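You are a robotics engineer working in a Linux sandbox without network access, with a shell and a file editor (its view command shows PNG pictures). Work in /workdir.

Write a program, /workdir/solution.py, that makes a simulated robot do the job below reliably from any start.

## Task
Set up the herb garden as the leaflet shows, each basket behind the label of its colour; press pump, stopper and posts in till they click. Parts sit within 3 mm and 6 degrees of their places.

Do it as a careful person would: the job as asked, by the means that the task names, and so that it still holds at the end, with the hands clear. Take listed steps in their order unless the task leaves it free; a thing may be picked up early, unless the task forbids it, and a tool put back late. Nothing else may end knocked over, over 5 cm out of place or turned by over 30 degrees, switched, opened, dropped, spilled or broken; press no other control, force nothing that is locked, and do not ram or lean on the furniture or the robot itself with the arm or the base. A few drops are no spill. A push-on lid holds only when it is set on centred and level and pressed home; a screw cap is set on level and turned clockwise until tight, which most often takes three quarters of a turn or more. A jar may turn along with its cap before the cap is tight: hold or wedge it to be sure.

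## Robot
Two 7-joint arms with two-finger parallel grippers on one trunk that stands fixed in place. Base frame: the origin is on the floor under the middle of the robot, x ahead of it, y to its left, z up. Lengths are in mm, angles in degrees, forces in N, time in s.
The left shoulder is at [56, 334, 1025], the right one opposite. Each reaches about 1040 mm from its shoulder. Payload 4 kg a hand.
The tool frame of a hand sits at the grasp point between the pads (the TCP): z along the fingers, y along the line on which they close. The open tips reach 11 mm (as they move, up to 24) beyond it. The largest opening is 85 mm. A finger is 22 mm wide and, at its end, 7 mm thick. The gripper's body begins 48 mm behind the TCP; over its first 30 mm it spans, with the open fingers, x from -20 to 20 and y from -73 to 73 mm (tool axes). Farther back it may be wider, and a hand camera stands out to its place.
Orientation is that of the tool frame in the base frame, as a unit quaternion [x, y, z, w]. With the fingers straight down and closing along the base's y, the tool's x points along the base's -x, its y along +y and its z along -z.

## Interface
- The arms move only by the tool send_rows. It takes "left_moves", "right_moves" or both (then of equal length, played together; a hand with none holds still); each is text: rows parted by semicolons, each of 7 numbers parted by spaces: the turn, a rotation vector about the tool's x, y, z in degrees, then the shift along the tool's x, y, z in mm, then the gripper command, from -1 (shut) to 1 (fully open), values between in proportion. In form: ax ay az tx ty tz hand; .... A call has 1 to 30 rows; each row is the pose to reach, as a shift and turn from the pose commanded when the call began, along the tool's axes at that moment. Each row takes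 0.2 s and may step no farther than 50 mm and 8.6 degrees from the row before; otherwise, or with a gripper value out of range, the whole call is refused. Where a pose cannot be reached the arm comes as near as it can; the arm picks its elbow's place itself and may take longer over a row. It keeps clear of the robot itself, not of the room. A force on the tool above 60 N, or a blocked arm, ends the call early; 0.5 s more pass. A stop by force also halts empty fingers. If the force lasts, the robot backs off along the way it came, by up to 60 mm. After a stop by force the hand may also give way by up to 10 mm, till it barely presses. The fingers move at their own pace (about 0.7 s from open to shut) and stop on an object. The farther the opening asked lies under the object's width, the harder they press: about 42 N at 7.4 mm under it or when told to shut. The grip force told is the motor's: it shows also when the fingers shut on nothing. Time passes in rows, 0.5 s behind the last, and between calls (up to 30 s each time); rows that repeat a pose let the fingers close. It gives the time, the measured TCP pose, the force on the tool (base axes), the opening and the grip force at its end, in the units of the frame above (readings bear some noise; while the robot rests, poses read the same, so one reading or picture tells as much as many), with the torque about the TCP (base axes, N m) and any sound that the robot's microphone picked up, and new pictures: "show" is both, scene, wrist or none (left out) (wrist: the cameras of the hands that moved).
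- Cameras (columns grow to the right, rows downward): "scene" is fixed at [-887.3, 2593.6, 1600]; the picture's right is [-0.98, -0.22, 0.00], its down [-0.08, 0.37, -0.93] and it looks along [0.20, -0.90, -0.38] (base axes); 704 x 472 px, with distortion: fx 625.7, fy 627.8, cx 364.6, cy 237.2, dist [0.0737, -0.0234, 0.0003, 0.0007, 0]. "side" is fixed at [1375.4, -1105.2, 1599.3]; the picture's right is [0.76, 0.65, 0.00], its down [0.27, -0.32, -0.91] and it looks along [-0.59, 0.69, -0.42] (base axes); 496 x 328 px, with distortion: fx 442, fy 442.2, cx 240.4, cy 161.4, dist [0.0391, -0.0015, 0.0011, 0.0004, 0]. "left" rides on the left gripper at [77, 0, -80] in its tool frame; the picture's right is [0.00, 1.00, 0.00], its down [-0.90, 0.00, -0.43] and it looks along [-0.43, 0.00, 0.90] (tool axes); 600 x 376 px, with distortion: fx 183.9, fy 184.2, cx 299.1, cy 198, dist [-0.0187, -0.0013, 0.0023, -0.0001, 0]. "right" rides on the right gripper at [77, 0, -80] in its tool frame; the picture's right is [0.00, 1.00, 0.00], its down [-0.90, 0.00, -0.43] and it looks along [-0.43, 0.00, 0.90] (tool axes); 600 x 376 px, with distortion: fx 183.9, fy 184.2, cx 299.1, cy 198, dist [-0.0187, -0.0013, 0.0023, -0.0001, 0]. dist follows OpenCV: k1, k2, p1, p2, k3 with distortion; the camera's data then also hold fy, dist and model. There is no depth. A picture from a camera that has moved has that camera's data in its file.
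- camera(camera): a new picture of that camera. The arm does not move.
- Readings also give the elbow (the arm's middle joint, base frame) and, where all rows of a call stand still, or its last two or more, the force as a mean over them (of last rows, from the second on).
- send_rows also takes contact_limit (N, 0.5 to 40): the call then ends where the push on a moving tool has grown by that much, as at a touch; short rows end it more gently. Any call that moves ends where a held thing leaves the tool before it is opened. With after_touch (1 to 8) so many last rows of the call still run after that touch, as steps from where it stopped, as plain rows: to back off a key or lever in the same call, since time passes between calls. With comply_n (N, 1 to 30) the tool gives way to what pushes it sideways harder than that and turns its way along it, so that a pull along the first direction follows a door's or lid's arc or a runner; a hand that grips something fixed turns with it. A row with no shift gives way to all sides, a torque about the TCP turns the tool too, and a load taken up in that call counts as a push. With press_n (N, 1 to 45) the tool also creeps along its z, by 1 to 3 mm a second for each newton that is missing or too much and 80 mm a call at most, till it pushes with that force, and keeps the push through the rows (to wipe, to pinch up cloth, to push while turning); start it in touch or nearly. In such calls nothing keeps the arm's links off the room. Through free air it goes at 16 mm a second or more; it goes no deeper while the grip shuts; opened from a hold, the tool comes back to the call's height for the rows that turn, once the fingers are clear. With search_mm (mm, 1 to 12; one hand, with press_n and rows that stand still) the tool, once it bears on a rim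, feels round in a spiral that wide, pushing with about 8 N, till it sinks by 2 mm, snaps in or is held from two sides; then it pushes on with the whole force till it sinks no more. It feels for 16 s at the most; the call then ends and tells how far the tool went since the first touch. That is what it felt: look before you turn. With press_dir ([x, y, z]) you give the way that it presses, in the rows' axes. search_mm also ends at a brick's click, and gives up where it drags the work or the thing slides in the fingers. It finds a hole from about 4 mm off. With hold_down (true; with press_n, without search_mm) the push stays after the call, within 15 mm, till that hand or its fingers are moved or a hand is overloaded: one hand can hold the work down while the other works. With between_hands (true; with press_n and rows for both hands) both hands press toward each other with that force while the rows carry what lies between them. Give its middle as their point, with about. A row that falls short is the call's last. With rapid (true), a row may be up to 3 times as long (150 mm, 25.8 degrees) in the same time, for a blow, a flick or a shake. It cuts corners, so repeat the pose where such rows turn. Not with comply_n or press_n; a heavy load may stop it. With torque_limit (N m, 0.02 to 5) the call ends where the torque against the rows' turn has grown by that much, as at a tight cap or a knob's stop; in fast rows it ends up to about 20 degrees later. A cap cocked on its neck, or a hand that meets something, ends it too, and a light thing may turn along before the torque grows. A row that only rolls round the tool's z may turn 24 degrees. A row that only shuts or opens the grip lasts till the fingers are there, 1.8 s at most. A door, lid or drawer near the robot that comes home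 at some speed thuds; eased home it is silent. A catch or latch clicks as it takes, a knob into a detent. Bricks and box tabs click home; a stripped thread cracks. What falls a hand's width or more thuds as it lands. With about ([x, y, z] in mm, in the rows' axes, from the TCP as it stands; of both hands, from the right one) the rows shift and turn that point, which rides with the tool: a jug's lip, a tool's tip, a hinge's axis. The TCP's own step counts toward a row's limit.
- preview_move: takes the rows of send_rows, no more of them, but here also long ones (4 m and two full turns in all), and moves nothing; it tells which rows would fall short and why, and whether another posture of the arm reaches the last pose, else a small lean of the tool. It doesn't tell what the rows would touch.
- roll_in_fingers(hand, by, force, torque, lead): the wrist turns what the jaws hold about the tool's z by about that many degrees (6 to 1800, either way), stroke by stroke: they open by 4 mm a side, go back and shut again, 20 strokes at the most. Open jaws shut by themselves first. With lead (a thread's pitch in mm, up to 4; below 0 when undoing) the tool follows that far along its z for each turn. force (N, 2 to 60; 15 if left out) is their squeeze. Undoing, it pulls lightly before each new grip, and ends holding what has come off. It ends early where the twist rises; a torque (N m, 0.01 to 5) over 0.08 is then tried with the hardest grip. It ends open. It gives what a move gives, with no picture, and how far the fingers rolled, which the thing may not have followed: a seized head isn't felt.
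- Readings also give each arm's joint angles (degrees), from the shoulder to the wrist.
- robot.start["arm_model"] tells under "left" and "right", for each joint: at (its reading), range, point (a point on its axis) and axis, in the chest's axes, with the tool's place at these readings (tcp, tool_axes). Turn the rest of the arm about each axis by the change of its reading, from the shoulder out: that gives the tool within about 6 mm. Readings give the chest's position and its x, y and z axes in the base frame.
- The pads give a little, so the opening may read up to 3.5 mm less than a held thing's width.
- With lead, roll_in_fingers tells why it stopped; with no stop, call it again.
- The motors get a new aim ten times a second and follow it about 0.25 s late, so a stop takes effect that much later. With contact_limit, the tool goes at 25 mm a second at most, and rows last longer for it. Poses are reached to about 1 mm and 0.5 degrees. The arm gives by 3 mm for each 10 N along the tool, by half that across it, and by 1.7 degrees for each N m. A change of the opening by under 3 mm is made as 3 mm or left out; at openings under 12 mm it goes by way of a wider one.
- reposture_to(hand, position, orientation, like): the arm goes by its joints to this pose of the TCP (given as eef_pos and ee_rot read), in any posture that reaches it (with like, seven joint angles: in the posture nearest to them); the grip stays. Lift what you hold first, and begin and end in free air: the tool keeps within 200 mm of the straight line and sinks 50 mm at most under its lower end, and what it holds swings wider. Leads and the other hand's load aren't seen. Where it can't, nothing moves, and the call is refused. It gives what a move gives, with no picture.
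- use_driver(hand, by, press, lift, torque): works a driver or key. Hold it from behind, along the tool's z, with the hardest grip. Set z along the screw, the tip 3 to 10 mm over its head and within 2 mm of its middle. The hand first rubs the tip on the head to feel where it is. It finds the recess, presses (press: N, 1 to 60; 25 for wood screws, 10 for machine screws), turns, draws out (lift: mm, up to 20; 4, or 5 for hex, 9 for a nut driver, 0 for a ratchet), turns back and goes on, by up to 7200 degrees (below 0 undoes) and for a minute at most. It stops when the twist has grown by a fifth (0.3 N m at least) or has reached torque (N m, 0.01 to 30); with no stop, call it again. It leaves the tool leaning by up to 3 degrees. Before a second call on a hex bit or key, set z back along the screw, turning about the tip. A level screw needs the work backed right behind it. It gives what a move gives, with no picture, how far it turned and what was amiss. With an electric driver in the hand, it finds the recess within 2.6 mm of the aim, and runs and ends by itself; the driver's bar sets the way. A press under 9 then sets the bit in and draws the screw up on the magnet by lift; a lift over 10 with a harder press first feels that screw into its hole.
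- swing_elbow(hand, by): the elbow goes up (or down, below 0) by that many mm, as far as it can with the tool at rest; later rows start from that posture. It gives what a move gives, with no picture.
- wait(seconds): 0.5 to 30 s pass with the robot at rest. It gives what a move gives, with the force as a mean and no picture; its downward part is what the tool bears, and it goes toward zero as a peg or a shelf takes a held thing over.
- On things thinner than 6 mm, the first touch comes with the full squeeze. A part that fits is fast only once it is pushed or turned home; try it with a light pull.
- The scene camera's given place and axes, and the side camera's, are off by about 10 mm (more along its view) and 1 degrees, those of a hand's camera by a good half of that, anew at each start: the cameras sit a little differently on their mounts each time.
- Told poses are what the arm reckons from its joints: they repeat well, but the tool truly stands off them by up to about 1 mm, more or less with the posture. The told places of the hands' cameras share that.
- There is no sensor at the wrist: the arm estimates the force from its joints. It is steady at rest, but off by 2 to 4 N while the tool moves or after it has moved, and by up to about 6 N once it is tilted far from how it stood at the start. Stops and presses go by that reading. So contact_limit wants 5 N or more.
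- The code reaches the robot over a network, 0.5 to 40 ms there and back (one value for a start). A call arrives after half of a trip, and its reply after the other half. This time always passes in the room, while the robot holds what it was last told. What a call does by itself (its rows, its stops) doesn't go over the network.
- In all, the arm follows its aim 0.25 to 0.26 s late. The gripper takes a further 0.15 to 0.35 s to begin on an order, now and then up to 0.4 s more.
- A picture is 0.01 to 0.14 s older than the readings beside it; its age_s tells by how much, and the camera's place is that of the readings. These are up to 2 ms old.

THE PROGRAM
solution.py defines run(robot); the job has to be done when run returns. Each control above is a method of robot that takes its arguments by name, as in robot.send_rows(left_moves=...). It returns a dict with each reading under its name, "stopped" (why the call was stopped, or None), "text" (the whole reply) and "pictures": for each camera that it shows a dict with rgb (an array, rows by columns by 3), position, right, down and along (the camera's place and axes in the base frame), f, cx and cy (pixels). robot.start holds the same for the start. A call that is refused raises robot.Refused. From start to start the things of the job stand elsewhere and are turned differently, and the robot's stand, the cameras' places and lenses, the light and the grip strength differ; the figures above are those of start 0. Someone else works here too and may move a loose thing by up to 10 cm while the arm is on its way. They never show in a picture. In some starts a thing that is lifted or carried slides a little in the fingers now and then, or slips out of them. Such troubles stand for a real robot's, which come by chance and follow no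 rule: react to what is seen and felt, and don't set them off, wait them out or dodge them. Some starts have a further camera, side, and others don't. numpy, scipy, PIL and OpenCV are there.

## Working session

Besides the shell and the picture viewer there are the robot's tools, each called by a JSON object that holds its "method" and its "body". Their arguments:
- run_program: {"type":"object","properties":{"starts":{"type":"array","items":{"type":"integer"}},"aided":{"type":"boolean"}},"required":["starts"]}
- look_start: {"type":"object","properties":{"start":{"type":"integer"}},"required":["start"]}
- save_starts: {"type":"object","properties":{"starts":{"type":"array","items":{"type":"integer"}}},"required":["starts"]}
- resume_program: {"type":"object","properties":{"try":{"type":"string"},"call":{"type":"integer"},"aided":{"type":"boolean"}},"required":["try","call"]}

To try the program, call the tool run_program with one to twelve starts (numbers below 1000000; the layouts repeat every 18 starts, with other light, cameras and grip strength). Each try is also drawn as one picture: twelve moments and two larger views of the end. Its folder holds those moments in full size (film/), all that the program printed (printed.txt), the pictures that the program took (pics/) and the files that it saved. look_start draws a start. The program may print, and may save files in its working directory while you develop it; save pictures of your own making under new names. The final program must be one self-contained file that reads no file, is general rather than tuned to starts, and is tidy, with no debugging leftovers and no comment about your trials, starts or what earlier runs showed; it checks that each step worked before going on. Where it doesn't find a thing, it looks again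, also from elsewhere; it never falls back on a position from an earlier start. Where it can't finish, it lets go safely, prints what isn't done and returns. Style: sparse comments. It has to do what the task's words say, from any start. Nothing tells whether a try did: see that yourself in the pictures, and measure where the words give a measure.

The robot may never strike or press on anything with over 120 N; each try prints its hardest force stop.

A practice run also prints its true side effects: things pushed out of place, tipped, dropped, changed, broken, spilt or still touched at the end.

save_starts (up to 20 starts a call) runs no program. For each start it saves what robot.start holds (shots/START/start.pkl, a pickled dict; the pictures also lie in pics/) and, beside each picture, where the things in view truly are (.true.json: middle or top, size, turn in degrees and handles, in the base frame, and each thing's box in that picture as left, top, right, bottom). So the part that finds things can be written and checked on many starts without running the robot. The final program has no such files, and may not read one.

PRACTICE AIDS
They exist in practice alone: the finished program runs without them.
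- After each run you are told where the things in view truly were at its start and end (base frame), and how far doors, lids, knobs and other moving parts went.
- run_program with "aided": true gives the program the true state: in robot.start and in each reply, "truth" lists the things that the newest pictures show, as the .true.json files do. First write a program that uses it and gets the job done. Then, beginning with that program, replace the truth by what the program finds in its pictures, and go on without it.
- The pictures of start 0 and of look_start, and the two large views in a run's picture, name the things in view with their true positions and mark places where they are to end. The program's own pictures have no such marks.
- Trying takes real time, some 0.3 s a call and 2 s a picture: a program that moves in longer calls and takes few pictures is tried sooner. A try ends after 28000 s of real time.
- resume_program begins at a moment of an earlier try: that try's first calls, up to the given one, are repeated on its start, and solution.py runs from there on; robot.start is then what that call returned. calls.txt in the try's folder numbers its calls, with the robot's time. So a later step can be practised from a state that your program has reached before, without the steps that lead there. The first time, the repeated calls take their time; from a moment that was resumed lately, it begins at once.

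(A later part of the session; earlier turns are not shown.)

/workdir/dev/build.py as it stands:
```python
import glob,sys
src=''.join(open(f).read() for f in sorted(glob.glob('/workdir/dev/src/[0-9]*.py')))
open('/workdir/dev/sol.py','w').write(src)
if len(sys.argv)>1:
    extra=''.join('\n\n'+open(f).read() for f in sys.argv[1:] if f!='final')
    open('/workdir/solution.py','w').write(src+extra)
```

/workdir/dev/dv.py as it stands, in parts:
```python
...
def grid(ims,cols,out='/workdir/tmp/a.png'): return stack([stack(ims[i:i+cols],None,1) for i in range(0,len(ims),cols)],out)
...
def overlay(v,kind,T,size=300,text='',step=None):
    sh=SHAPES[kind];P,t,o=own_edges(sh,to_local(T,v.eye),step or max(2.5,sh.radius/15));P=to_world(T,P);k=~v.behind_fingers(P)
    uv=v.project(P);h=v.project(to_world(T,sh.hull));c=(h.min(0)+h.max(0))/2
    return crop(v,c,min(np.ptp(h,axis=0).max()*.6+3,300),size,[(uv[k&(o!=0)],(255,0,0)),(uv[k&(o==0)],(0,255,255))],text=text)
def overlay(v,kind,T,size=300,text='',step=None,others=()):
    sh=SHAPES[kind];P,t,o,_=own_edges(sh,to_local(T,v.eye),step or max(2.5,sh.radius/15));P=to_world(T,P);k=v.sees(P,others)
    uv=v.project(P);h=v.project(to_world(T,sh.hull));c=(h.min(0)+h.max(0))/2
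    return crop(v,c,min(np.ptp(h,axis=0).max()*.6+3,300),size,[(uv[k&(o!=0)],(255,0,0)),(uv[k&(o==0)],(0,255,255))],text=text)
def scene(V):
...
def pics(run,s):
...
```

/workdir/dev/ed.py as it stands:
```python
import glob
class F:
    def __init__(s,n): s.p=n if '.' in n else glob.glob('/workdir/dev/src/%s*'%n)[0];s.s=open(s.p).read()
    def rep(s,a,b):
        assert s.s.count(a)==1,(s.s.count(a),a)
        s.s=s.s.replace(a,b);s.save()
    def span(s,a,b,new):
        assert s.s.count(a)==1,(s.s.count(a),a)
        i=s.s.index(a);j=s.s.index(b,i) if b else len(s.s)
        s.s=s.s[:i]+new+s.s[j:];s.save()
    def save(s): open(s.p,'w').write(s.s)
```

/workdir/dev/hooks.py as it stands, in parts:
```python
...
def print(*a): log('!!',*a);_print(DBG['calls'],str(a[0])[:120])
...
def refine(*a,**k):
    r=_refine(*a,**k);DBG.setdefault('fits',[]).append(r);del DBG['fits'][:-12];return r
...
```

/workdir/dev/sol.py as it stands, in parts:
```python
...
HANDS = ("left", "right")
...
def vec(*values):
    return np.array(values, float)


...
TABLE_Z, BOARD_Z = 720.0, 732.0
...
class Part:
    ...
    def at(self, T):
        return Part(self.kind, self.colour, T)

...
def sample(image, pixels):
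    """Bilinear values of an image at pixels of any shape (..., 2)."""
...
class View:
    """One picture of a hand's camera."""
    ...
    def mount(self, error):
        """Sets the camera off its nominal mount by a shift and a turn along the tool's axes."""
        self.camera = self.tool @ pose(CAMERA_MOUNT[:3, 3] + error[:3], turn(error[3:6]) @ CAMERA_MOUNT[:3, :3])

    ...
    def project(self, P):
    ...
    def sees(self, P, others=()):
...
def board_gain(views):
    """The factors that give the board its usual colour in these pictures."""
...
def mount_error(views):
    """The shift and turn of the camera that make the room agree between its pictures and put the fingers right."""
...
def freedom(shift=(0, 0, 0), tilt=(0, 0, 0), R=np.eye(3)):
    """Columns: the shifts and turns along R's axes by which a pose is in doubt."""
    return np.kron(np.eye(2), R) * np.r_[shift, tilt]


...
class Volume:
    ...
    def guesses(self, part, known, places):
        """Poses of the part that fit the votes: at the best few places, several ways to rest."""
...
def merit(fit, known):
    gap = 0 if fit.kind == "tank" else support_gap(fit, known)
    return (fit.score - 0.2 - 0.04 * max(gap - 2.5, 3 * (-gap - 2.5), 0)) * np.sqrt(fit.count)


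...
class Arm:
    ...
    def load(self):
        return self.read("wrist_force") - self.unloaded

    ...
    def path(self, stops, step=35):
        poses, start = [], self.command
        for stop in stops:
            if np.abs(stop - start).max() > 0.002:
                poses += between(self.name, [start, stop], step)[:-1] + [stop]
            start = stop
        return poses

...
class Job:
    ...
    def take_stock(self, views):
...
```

```bash
cd /workdir/runs; free -m; cat /sys/fs/cgroup/memory.max /sys/fs/cgroup/memory.events /sys/fs/cgroup/memory.peak 2>/dev/null; dmesg 2>/dev/null | tail -5; ls -l --time-style=full-iso 031_start31 031_start5 | cut -c25-; ls -l --time-style=full-iso 031_start31/pics | tail -3 | cut -c25-; for s in 5 9 11 16 2; do grep -E "stock|over|down left|INSPECT" 031_start$s/log.txt | cut -c1-170; echo; done
```

```text
               total        used        free      shared  buff/cache   available
Mem:            3984         338        3558          13         311        3646
Swap:              0           0           0


    2199 1970-01-01 00:00:00.000000000 +0000 calls.txt
    4096 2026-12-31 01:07:42.784010995 +0000 film
 1888785 1970-01-01 00:00:00.000000000 +0000 film.png
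     428 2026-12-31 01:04:16.472002294 +0000 log.txt
    4096 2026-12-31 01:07:34.220010634 +0000 pics
       0 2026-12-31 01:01:34.845831476 +0000 printed.txt
   85707 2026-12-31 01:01:34.523117615 +0000 solution.py



    1740 1970-01-01 00:00:00.000000000 +0000 calls.txt
    4096 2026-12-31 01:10:26.644017907 +0000 film
 1865621 1970-01-01 00:00:00.000000000 +0000 film.png
    1755 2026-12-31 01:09:40.439073539 +0000 log.txt
    4096 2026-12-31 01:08:54.564014023 +0000 pics
 7123447 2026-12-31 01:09:40.439073539 +0000 pics.pkl
    1032 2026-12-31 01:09:40.440015958 +0000 printed.txt
   85707 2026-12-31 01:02:25.020501944 +0000 solution.py
 393259 1970-01-01 00:00:00.000000000 +0000 120_right.png
    279 1970-01-01 00:00:00.000000000 +0000 123_right.json
 379799 1970-01-01 00:00:00.000000000 +0000 123_right.png
[56 p16 336s] stock [] [] steps left 15 {'left': (array([ 2. ,  8. , -0.7,  0.4,  0.1,  0.3]), array([0.9, 0.9, 1. ])), 'right': (array([-5.9,  0.8,  7.5, -0.5,  0.2,  0.
[62 p18 347s] INSPECT pump right [530.   81.7 745.3] err[-1.  -1.3  0.3] tilt 90/90 yaw 39.9/-140 pump 0.52/227
[67 p19 360s]    down left -0.4 xy [-0.2 -0.8] load [-0.1 -1.2  1.3] w 49.1 
[74 p21 388s]   over tilt40 tw-31 d601 [ 41  56  19  72  19  20 -51] tank 0.69/266 err[-1.1 -0.8  0.8] tilt 0/0 yaw -90.0/-90
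[77 p21 397s]    down left 7.5 xy [ 0.3 -0.8] load [-0.2 -1.   1.3] w 40.2 STOP
[80 p21 407s]    down left 3.7 xy [1.1 0. ] load [-1.8  2.5  5.6] w 40.2 

[56 p16 332s] stock [] [] steps left 15 {'left': (array([-0.1,  2.6, -4.7, -0.2,  0.4,  0. ]), array([0.9, 0.8, 0.8])), 'right': (array([-2.3, -0.8,  3. ,  0.2, -0.3, -0.
[62 p18 364s] INSPECT pump right [612.7 136.  744.2] err[ 0.7  1.  -0.8] tilt 90/90 yaw -259.8/-80 pump 0.59/184
[67 p19 373s]    down left -0.8 xy [-0.9 -0.1] load [ 1.  -0.6  0.1] w 60.4 
[74 p21 396s]   over tilt-19 tw148 d712 [ 25  71 -29  29  41  69 138] tank 0.50/446 err[1.2 1.  1.3] tilt 0/0 yaw -89.9/-90
[77 p21 404s]    down left 7.1 xy [0.4 0.3] load [0.5 1.  1.8] w 40.0 STOP
[80 p21 410s]    down left 3.3 xy [ 0.6 -0.3] load [ 0.6 -0.8  7.1] w 40.0 

[56 p16 325s] stock [] [] steps left 15 {'left': (array([-0.7,  2.6, -7.5, -0.4,  0.1, -0.5]), array([1.1, 1. , 0.9])), 'right': (array([-3.1,  5.1,  9.8,  0.1, -0.2, -0.
[64 p18 351s] INSPECT pump left [632.4 303.3 744.6] err[ 0.4 -0.7 -0.4] tilt 90/90 yaw 41.6/-139 pump 0.69/182
[70 p19 380s]    down left -0.6 xy [-0.   0.1] load [1.5 1.9 0.2] w 60.5 
[77 p21 405s]   over tilt68 tw34 d625 [ 85  81  44  69 -60 -18   0]
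[79 p21 409s]    down left 1.9 xy [-0.3 -0.7] load [-0.5 -0.5  3.5] w 40.0 
[91 p23 438s] INSPECT pump right [ 578.5 -365.   749.9] err[-0.5 -0.  -0.1] tilt 0/0 yaw -118.8/61 pump 0.75/188
[96 p24 446s]    down left -0.1 xy [0.2 0.2] load [-0.6 -0.5  1.2] w 60.5 
[102 p26 464s]   over tilt19 tw-23 d673 [ 22  61  -4  47  15  54 -30] tank 0.64/297 err[-0.3 -0.8  1. ] tilt 0/0 yaw -90.0/-90
[105 p26 475s]    down left 7.5 xy [0.9 0.3] load [ 0.4 -0.3  1.8] w 40.0 STOP
[107 p26 480s]    down left 3.6 xy [0.4 0.3] load [-2.3 -1.6  3.9] w 40.0 

[56 p16 333s] stock [] [] steps left 15 {'left': (array([ 5.9,  2.8, -0.7,  0.1,  0.3, -0.2]), array([0.9, 0.9, 0.9])), 'right': (array([ 3.2,  4. ,  2.1, -0.2, -0.8, -0.
[62 p18 346s] INSPECT pump right [538.1 143.4 744.6] err[-0.9 -1.6 -0.4] tilt 90/90 yaw -185.5/-5 pump 0.64/219
[67 p19 358s]    down left -0.1 xy [-1.  -0.4] load [ 1.6 -0.9 -0.6] w 60.5 
[74 p21 387s]   over tilt-31 tw142 d693 [ 25  74 -51  36  74  65 120] tank 0.48/441 err[-0.4 -1.   1. ] tilt 0/0 yaw -90.1/-90
[78 p21 399s]    down left 7.7 xy [1.2 0.6] load [ 0.6 -2.6  3.2] w 40.0 STOP
[80 p21 404s]    down left 4.6 xy [0.8 0.1] load [-0.5  0.8  6.5] w 40.0 

[56 p16 229s] stock [] [] steps left 15 {'left': (array([-6.3,  2. ,  8.9,  0.3, -0. ,  0. ]), array([0.9, 1. , 1. ])), 'right': (array([-9.1,  4.6,  7.6, -0.2,  0.2, -0.
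[64 p18 376s] INSPECT pump left [643.2 441.8 744.8] err[ 0.2  0.8 -0.2] tilt 90/90 yaw 33.5/-147 pump 0.73/183
[122 p35 490s] stock [] [] steps left 15 
[130 p37 528s] INSPECT pump left [585.8 477.8 743.7] err[-0.2  0.8 -1.3] tilt 90/90 yaw 43.0/-136 pump 0.72/183
[135 p38 539s]    down left -0.4 xy [-0.3  0.4] load [-0.6 -1.4 -1. ] w 60.4 
[142 p40 568s]   over tilt-18 tw-157 d661 [  2  73 -69  51  79  73 128] tank 0.49/448 err[0.7 0.9 0.2] tilt 0/0 yaw -90.0/-90
[144 p40 576s]    down left 3.9 xy [-0.  -0.2] load [-3.4  0.2  5. ] w 40.0 
```

```bash
cd /workdir/runs; ls 031_start31/pics | head -50 | tr '\n' ' '; cat 031_start31/pics/123_right.json; echo; cat >> ../dev/dv.py <<'E'
import json,resource
def rss(): return resource.getrusage(resource.RUSAGE_SELF).ru_maxrss//1024
def raw(run,s,n=None):
    """views of a run from its pics folder (open fingers assumed), calibrated on the first 16"""
    out=[]
    for f in sorted(glob.glob(f'/workdir/runs/{run:03d}_start{s}/pics/*t.png'),key=lambda f:int(os.path.basename(f).split('_')[0])):
        if os.path.basename(f).startswith('000'): continue
        c=json.load(open(f[:-3]+'json'));c['rgb']=np.array(Image.open(f));v=View(c,'left' if 'left' in f else 'right',85.2);v.file=f;v.truth=None;out.append(v)
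        if len(out)==n: break
    for h in HANDS:
        own=[v for v in out[:16] if v.hand==h];m,g=mount_error(own),board_gain(own)
        for v in out:
            if v.hand==h: v.mount(m);v.gain=g
    return out
class R0: 
    start={f'{h}_{k}':v for h in HANDS for k,v in (('eef_pos',[0,0,0]),('ee_rot',[0,0,0,1]))}
E
cd ../dev; cat > t_31.py <<'E'
from dv import *
V=raw(31,31);print(len(V),rss())
j=Job(R0);j.surveys=1
_find=sol.find
def find2(part,vol,known,*a):
    f=_find(part,vol,known,*a);print(part.name,f and (f.centre,round(f.score,2),f.count,round(merit(f,known),2)),rss());return f
sol.find=find2
j.take_stock(V[:16]);j.surveys=2;j.take_stock(V[16:32]);print(rss())
E
time python t_31.py
```

```text
000_left.json 000_left.png 000_right.json 000_right.png 000_scene.json 000_scene.png 000_side.json 000_side.png 011_left.json 011_left.png 014_left.json 014_left.png 018_left.json 018_left.png 021_left.json 021_left.png 024_left.json 024_left.png 028_left.json 028_left.png 031_left.json 031_left.png 034_left.json 034_left.png 041_right.json 041_right.png 044_right.json 044_right.png 047_right.json 047_right.png 051_right.json 051_right.png 054_right.json 054_right.png 058_right.json 058_right.png 061_right.json 061_right.png 064_right.json 064_right.png 071_left.json 071_left.png 074_left.json 074_left.png 077_left.json 077_left.png 080_left.json 080_left.png 084_left.json 084_left.png {"position": [629.4, -454.2, 1054.2], "right": [0.9383, -0.3458, 0.0023], "down": [-0.325, -0.8841, -0.3358], "along": [0.1182, 0.3144, -0.9419], "f": 183.9, "cx": 299.1, "cy": 198.0, "fy": 184.2, "dist": [-0.0187, -0.0013, 0.0023, -0.0001, 0], "model": "radial", "age_s": 0.021}
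32 264
tank (array([753.88, 135.36, 763.36]), np.float64(0.48), 6317, np.float64(22.36)) 557
deck (array([739.47, 415.56, 745.8 ]), np.float64(0.53), 4173, np.float64(21.62)) 557
bar (array([565.84, 494.12, 739.6 ]), np.float64(0.64), 4182, np.float64(28.34)) 557
green basket (array([ 764.24, -125.03,  754.68]), np.float64(0.58), 1342, np.float64(14.04)) 557
purple basket (array([ 764.18, -197.08,  754.73]), np.float64(0.58), 1297, np.float64(13.76)) 557
yellow basket (array([764.4 , -52.95, 755.03]), np.float64(0.56), 1307, np.float64(13.13)) 557
pump (array([634.02, 368.17, 744.34]), np.float64(0.55), 602, np.float64(8.69)) 557
stopper (array([589.92, 292.3 , 735.89]), np.float64(0.57), 635, np.float64(-0.74)) 557
plug (array([858.79, -44.63, 742.45]), np.float64(0.75), 435, np.float64(11.44)) 557
plug (array([ 702.46, -104.7 ,  754.43]), np.float64(0.66), 444, np.float64(9.67)) 557
plug (array([ 672.34, -319.24,  729.53]), np.float64(0.64), 338, np.float64(8.16)) 557
dome (array([566.66, 120.12, 746.15]), np.float64(0.49), 661, np.float64(7.42)) 557
dome (array([ 619.66, -142.41,  745.42]), np.float64(0.47), 716, np.float64(7.21)) 557
dome (array([ 575.47, -236.23,  745.66]), np.float64(0.46), 661, np.float64(6.57)) 557
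post (array([ 683.87, -263.49,  800.85]), np.float64(0.53), 1139, np.float64(11.01)) 585
post (array([ 759.08, -263.55,  800.72]), np.float64(0.48), 1179, np.float64(9.72)) 604
stopper (array([589.92, 292.26, 742.04]), np.float64(0.66), 625, np.float64(11.44)) 901
901
real	0m40.371s
user	0m43.892s
sys	0m1.174s
```

```bash
cd /workdir/dev; cat > t_31.py <<'E'
from dv import *
V=raw(31,31,16)
j=Job(R0);j.surveys=1
_find=sol.find
def find2(part,vol,known,*a):
    if part.kind=='stopper':
        for T in vol.guesses(part,known,3):
            f=refine(part.at(T),V,known,freedom((6, 6, 6), (10, 10, 10)),(4,2.5,1.5));print(part.at(T).centre,T[:3,2],'->',f.centre,f.T[:3,2],f.score,merit(f,known))
        sys.exit()
    return _find(part,vol,known,*a)
sol.find=find2
j.take_stock(V[:16])
E
time python t_31.py
```

```text
[590.   292.   734.75] [ 0.22 -0.84  0.5 ] -> [590.22 291.25 737.6 ] [ 0.1  -0.74  0.67] 0.47853271010607806 -2.922373218440965
[590.   292.   731.69] [ 0.61 -0.61 -0.5 ] -> [592.82 289.59 734.43] [ 0.5  -0.46 -0.73] 0.3533532830031547 -5.2463150039966555
[590.   296.   734.75] [-0.22  0.84  0.5 ] -> [590.37 293.81 736.2 ] [-0.15  0.65  0.75] 0.4334497501668069 -3.9681888227470234
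[586.   292.   734.75] [-0.84 -0.22  0.5 ] -> [589.28 292.77 735.03] [-0.8  -0.14  0.58] 0.4210127174337938 -4.621538565189779
[590.   292.   731.25] [0. 0. 1.] -> [589.07 289.2  734.16] [ 0.01 -0.11  0.99] 0.38973208953914334 -3.0205759325087147
[590.   292.   734.75] [0.84 0.22 0.5 ] -> [590.69 292.14 734.47] [0.82 0.11 0.56] 0.4056709127308337 -4.797318850887415
[590.   296.   731.69] [ 0.22  0.84 -0.5 ] -> [590.86 298.19 729.35] [ 0.14  0.71 -0.69] 0.400044675016282 -3.715269160584147
[590.   292.   731.25] [ 0.  0. -1.] -> [590.12 292.33 735.14] [ 0.06  0.01 -1.  ] 0.5480341128000314 -0.2310005859624894
[590.   292.   731.69] [-0.84  0.22 -0.5 ] -> [587.49 293.16 732.24] [-0.52  0.22 -0.83] 0.37776146180030723 -5.054147215905386
real	0m22.816s
user	0m24.842s
sys	0m0.892s
```

```bash
cd /workdir/dev; python - <<'E'
from ed import F
F('55').rep("(BOARD_Z - 1) * Z","(BOARD_Z - 6) * Z")
E
cat > t_15.py <<'E'
from dv import *
V=pics(31,15);v=V[25];print(v.tag,v.hand,v.eye)
tk=[p for p in v.parts if p.kind=='tank'][0];print(tk.centre,[t['centre'] for t in v.truth if 'tank' in t['name']])
oth=[p for p in v.parts if p is not tk]+[v.held]
ims=[]
for z in (1.5,.3):
    f=refine(tk,[v],oth,freedom((3,3,z),(.1,.1,1)),(4,2,1,.7));print(z,f.centre,f.score,f.spread)
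    ims.append(overlay(v,'tank',f.T,760,step=3,others=oth))
f=refine(tk,[v],oth,freedom((3,3,1.5),(.1,.1,1)),(2,1,.7));print(z,f.centre,f.score,f.spread)
grid(ims,2)
for i in (21,22,23,8,9,10,11):
    v=V[i];f=refine(tk,[v],oth[:-1],freedom((3,3,1.5),(.1,.1,1)),(4,2,1,.7));print(i,v.hand,f.centre,f.score,f.count)
E
python t_15.py
```

```text
aim_over right [822.45 -71.2  958.09]
[754.21 -66.17 765.43] [[754.0, -65.0, 764.0]]
1.5 [754.65 -66.   768.12] 0.5399237625271167 [0.1  0.16 0.16 0.09 0.09 0.07]
0.3 [754.5  -66.06 767.44] 0.4973397663764387 [0.1  0.16 0.15 0.09 0.09 0.07]
0.3 [754.65 -66.   768.12] 0.5404665921329288 [0.1  0.16 0.16 0.09 0.09 0.07]
21 right [753.03 -66.75 764.48] 0.41456633711540974 88
22 right [753.9  -64.82 764.21] 0.5377123338033455 82
23 right [753.14 -65.75 764.34] 0.49024019550803793 121
8 right [753.2  -65.66 765.55] 0.6028358811574382 330
9 right [753.59 -65.58 764.76] 0.6257128352561541 457
10 right [753.07 -66.52 765.33] 0.6637308373662516 477
11 right [753.87 -66.21 765.3 ] 0.6490515334117127 458
```

View /workdir/tmp/a.png

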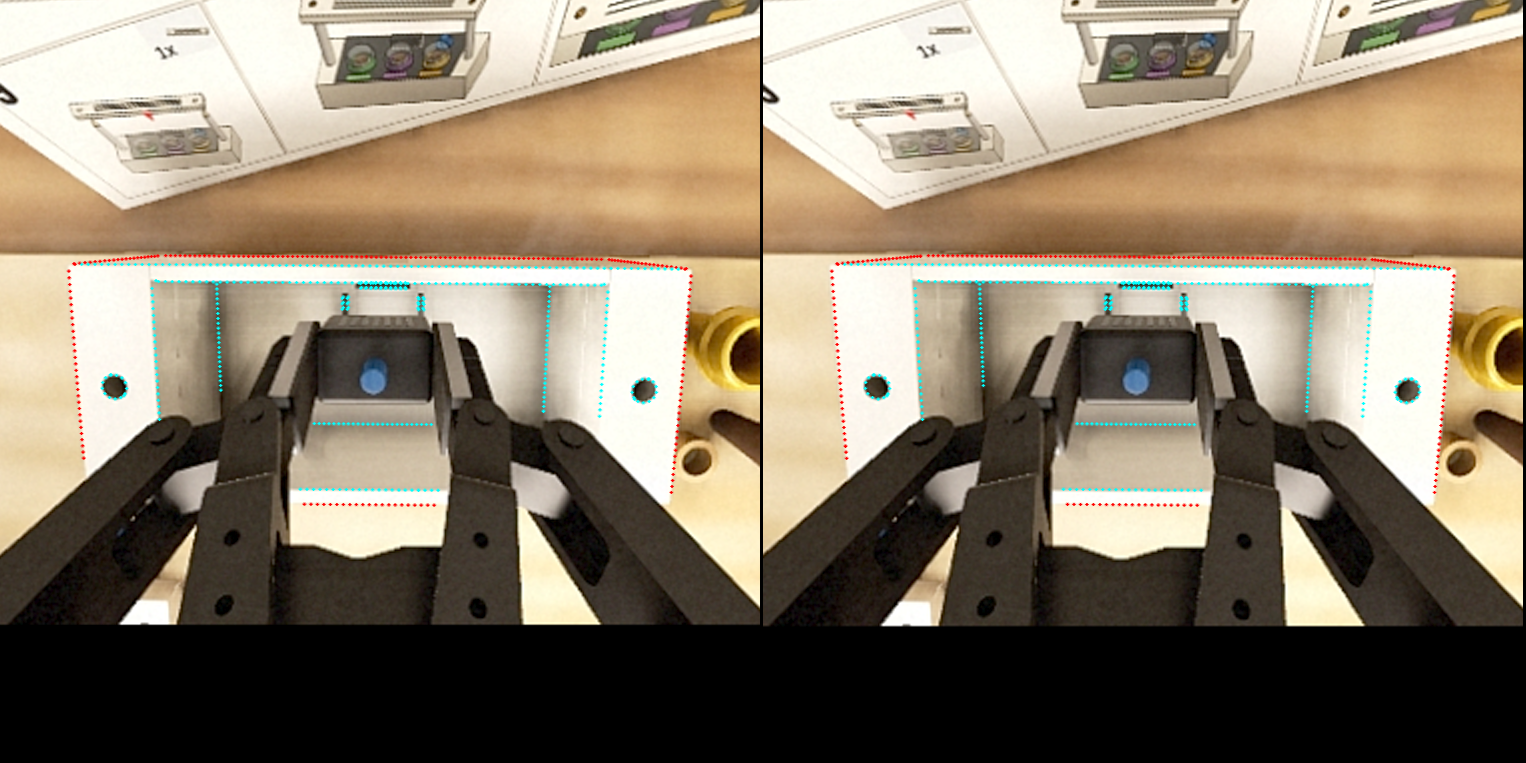

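```bash
cd /workdir/dev; cat > t_15.py <<'E'
from dv import *
V=pics(31,15);C=pickle.load(open('/workdir/runs/031_start15/pics.pkl','rb'))
for i in (23,24,25):
    v=V[i];print(i,v.tag,v.eye,{k:C[i][k] for k in C[i] if k in('age_s','f','dist','mount')})
    S=scene([v])
    for p in S:
        if p.kind in('tank','basket','post','plug'):
            f=refine(p,[v],[o for o in S if o is not p],freedom((3,3,0.01),(.1,.1,1)),(4,2,1,.7))
            g=refine(p,[v],[o for o in S if o is not p],freedom((3,3,3),(.1,.1,1)),(4,2,1,.7))
            if f.count>20: print('  ',p.name,p.centre,f.centre-p.centre,'%.2f/%d'%(f.score,f.count),g.centre-p.centre,'%.2f'%g.score)
v=V[25];S=scene([v]);tk=[p for p in S if p.kind=='tank'][0]
grid([overlay(v,'tank',tk.T,1400,step=3,others=[v.held])[350:1000]],1)
E
python t_15.py; grep -h -o "tank 0[^]]*]" ../runs/0{29,30,31}*/log.txt | awk '{print}' | sed 's/.*err//' | tr -d '[]' | awk '{printf "%s ",$3}'; sed -n 98,102p ../runs/031_start15/calls.txt
```

```text
23 pick [ 617.   -332.76  921.27] {'f': 183.9, 'dist': array([-0.02, -0.  ,  0.  , -0.  ,  0.  ]), 'age_s': 0.11, 'mount': array([ 3.44,  5.41, -5.  ,  0.1 , -0.34, -0.53])}
   green basket [ 765.  -325.   756.3] [-0.63 -0.88  0.  ] 0.73/141 [-0.68 -0.88  0.05] 0.73
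   plug [ 646.  -215.   755.3] [-0.41 -0.14  0.  ] 0.70/67 [-0.62 -1.08  1.26] 0.76
   plug [ 706.  -283.   755.3] [-0.19 -0.55  0.  ] 0.73/70 [-0.97 -1.    1.43] 0.79
   yellow basket [ 765.  -253.   756.3] [-0.61 -0.76  0.  ] 0.76/177 [-1.16 -1.05  0.64] 0.75
   plug [ 703.  -428.   755.3] [-0.63 -1.07  0.  ] 0.70/59 [-1.24 -0.33  1.55] 0.74
   post [ 685. -463.  801.] [-0.16 -1.71 -0.  ] 0.59/36 [-0.13 -1.77 -0.15] 0.58
24 pick [ 617.4  -332.75  876.38] {'f': 183.9, 'dist': array([-0.02, -0.  ,  0.  , -0.  ,  0.  ]), 'age_s': 0.103, 'mount': array([ 3.44,  5.41, -5.  ,  0.1 , -0.34, -0.53])}
   plug [ 646.  -215.   755.3] [-0.25 -0.09  0.  ] 0.60/81 [-0.62 -1.81  1.49] 0.73
   plug [ 706.  -283.   755.3] [ 0.23 -0.75  0.  ] 0.57/88 [-1.36 -1.65  1.94] 0.73
   yellow basket [ 765.  -253.   756.3] [-0.3  -0.93  0.  ] 0.70/139 [-0.41 -1.01  0.11] 0.71
25 aim_over [822.45 -71.2  958.09] {'f': 183.9, 'dist': array([-0.02, -0.  ,  0.  , -0.  ,  0.  ]), 'age_s': 0.106, 'mount': array([ 3.44,  5.41, -5.  ,  0.1 , -0.34, -0.53])}
   green basket [ 765.  -325.   756.3] [-0.48 -5.2   0.  ] 0.69/133 [ 0.36 -1.24  3.13] 0.71
   purple basket [ 765.  -397.   756.3] [-0.59 -6.34  0.  ] 0.64/69 [ 0.18 -1.88  2.72] 0.64
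   plug [ 706.  -283.   755.3] [-1.72 -5.03  0.  ] 0.67/51 [ 0.62 -0.95  3.67] 0.79
   yellow basket [ 765.  -253.   756.3] [-0.42 -4.29  0.  ] 0.60/151 [ 0.63 -0.75  3.76] 0.65
   plug [ 703.  -428.   755.3] [-0.94 -4.88  0.  ] 0.77/21 [ 0.15 -1.53  2.48] 0.81
   tank [754.  -65.  764.5] [ 0.1  -3.61  0.  ] 0.38/374 [ 0.65 -1.    3.64] 0.54
0.6 0.8 -0.5 -0.9 -1.1 -0.9 -1.2 -0.8 -0.8 -1.1 -1.1 -1.1 -0.2 -0. 0.2 0.3 0.5 0.4 0.4 0.7 0.2 0.6 -0.5 -0. -0.3 0.2 -0.2 -0.9 -1.4 -0.9 -0.6 -0.7 -0.6 -0.4 -0.8 1.1 0.1 0.7 0.1 0.7 0.1 -0.8 0.7 -0.6 -0.4 -0.4 0. 0.3 -0.8 -0.9 0. -1. -0.2 -0. 0.1 1. 0.7 4.1 1. 0.2 0.8 1.3 98 160.8 s camera
99 160.9 s preview_move
100 164.8 s send_rows
101 164.8 s camera
102 166.4 s send_rows
```

View /workdir/tmp/a.png

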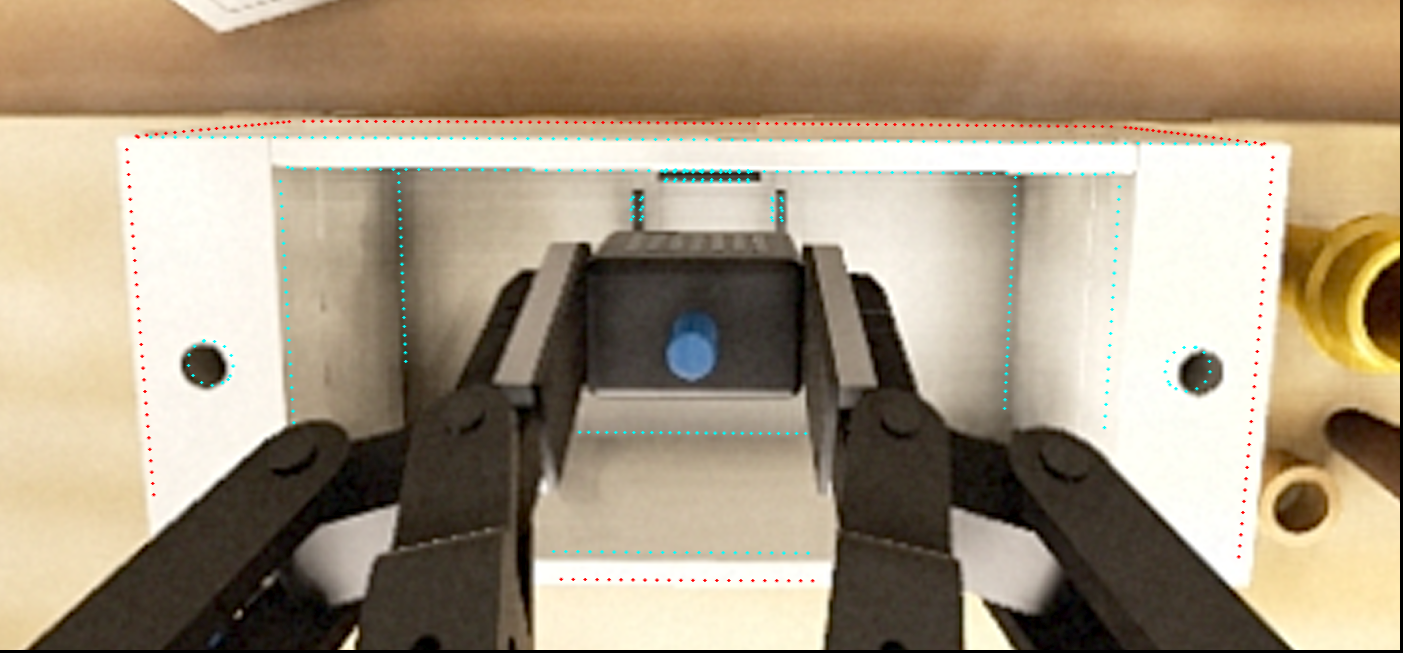

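```bash
cd /workdir/dev; for f in ../runs/029_start*/log.txt ../runs/030*/log.txt; do grep -B1 -A0 -E " bear" $f | grep "down left" | awk '{printf "%s ",$6}'; echo; done; cat > t_12.py <<'E'
from dv import *
V=pics(31,12)
grid([V[i].rgb for i in (0,1,5,6,10,11)],2)
print([ (v.hand,v.gain) for v in V[7:9]])
E
python t_12.py
```

```text
4.3 4.1 5.4 4.1 
4.5 4.1 4.3 4.2 3.8 5.7 4.5 
4.9 4.6 4.6 3.7 
3.3 2.8 4.5 5.7 
4.6 4.8 
[('left', array([0.87, 0.79, 0.76])), ('right', array([0.95, 0.92, 0.87]))]
```

View /workdir/tmp/a.png

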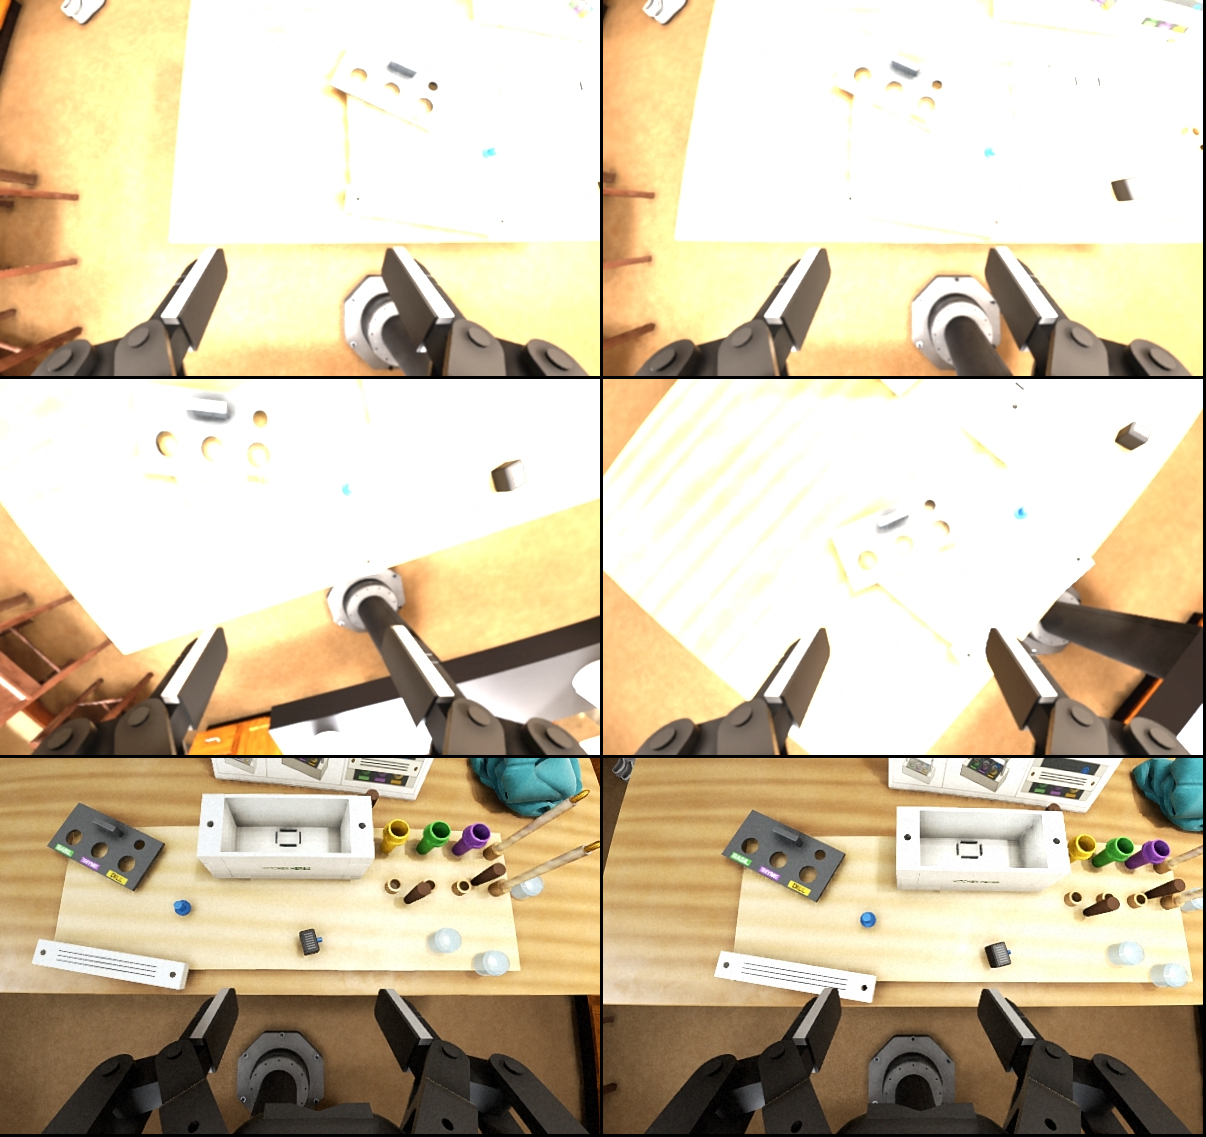

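```bash
cd /workdir/dev; cat > t_exp.py <<'E'
from dv import *
R=[]
for s in sorted(map(int,os.listdir('/workdir/shots'))):
    st=pickle.load(open(f'/workdir/shots/{s}/start.pkl','rb'))
    for h in HANDS:
        v=View(st['pictures'][h],h,85)
        P = vec(*itertools.product(range(540, 800, 13), range(-290, 300, 20), [BOARD_Z]))
        rgb=sample(v.smooth,v.project(P[v.sees(P)]))
        if len(rgb)<30: print(s,h,'few');continue
        m=np.median(rgb[rgb.sum(1)>=np.percentile(rgb.sum(1),40)],0)
        g=cv2.cvtColor(v.rgb,cv2.COLOR_RGB2GRAY).astype(np.float32)
        lap=np.abs(g-cv2.GaussianBlur(g,(0,0),1))
        R.append((m.mean(),s,h,m,(rgb.min(1)>245).mean(),np.median(lap),np.percentile(lap,99.5),v.focal[0]))
R.sort(key=lambda r:r[0])
for r in R[:5]+R[-8:]: print('%d %s'%r[1:3],r[3].round(),'sat %.2f noise %.1f sharp %.0f f %.0f'%r[4:])
print('noise',[(r[1],r[2][0],round(float(r[5]),1)) for r in sorted(R,key=lambda r:-r[5]/r[0])[:5]])
print('blur',[(r[1],r[2][0],round(float(r[6]),1)) for r in sorted(R,key=lambda r:r[6]/r[0])[:5]],np.median([r[6] for r in R]))
print('cast',[(r[1],r[2][0],round(float(r[3][2]/r[3][0]),2)) for r in sorted(R,key=lambda r:r[3][2]/r[3][0])[:4]+sorted(R,key=lambda r:r[3][2]/r[3][0])[-4:]])
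print('f',min(r[7] for r in R),max(r[7] for r in R),len(R))
E
python t_exp.py
```

```text
38 left [191. 180. 150.] sat 0.00 noise 1.3 sharp 35 f 184
25 right [211. 191. 137.] sat 0.00 noise 0.8 sharp 19 f 184
55 right [202. 188. 158.] sat 0.00 noise 1.6 sharp 22 f 184
39 right [207. 192. 154.] sat 0.00 noise 1.4 sharp 20 f 184
15 left [201. 195. 159.] sat 0.00 noise 0.8 sharp 20 f 184
54 right [255. 255. 232.] sat 0.16 noise 1.0 sharp 32 f 184
57 right [254. 254. 233.] sat 0.14 noise 1.3 sharp 43 f 184
21 right [255. 255. 232.] sat 0.10 noise 1.1 sharp 24 f 184
17 right [255. 255. 236.] sat 0.17 noise 0.8 sharp 29 f 184
4 left [255. 255. 236.] sat 0.19 noise 0.9 sharp 18 f 184
74 right [254. 254. 244.] sat 0.28 noise 1.6 sharp 48 f 184
28 left [255. 255. 253.] sat 0.47 noise 1.0 sharp 28 f 184
12 left [255. 255. 255.] sat 0.98 noise 0.4 sharp 28 f 184
noise [(55, 'r', 1.6), (23, 'r', 1.6), (11, 'l', 1.4), (49, 'r', 1.6), (20, 'l', 1.4)]
blur [(10, 'l', 14.2), (0, 'r', 14.0), (27, 'r', 15.3), (10, 'r', 14.8), (47, 'l', 12.3)] 26.884373
cast [(25, 'l', 0.62), (72, 'l', 0.63), (72, 'r', 0.64), (25, 'r', 0.65), (4, 'l', 0.93), (74, 'r', 0.96), (28, 'l', 0.99), (12, 'l', 1.0)]
f 183.9 183.9 156
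```

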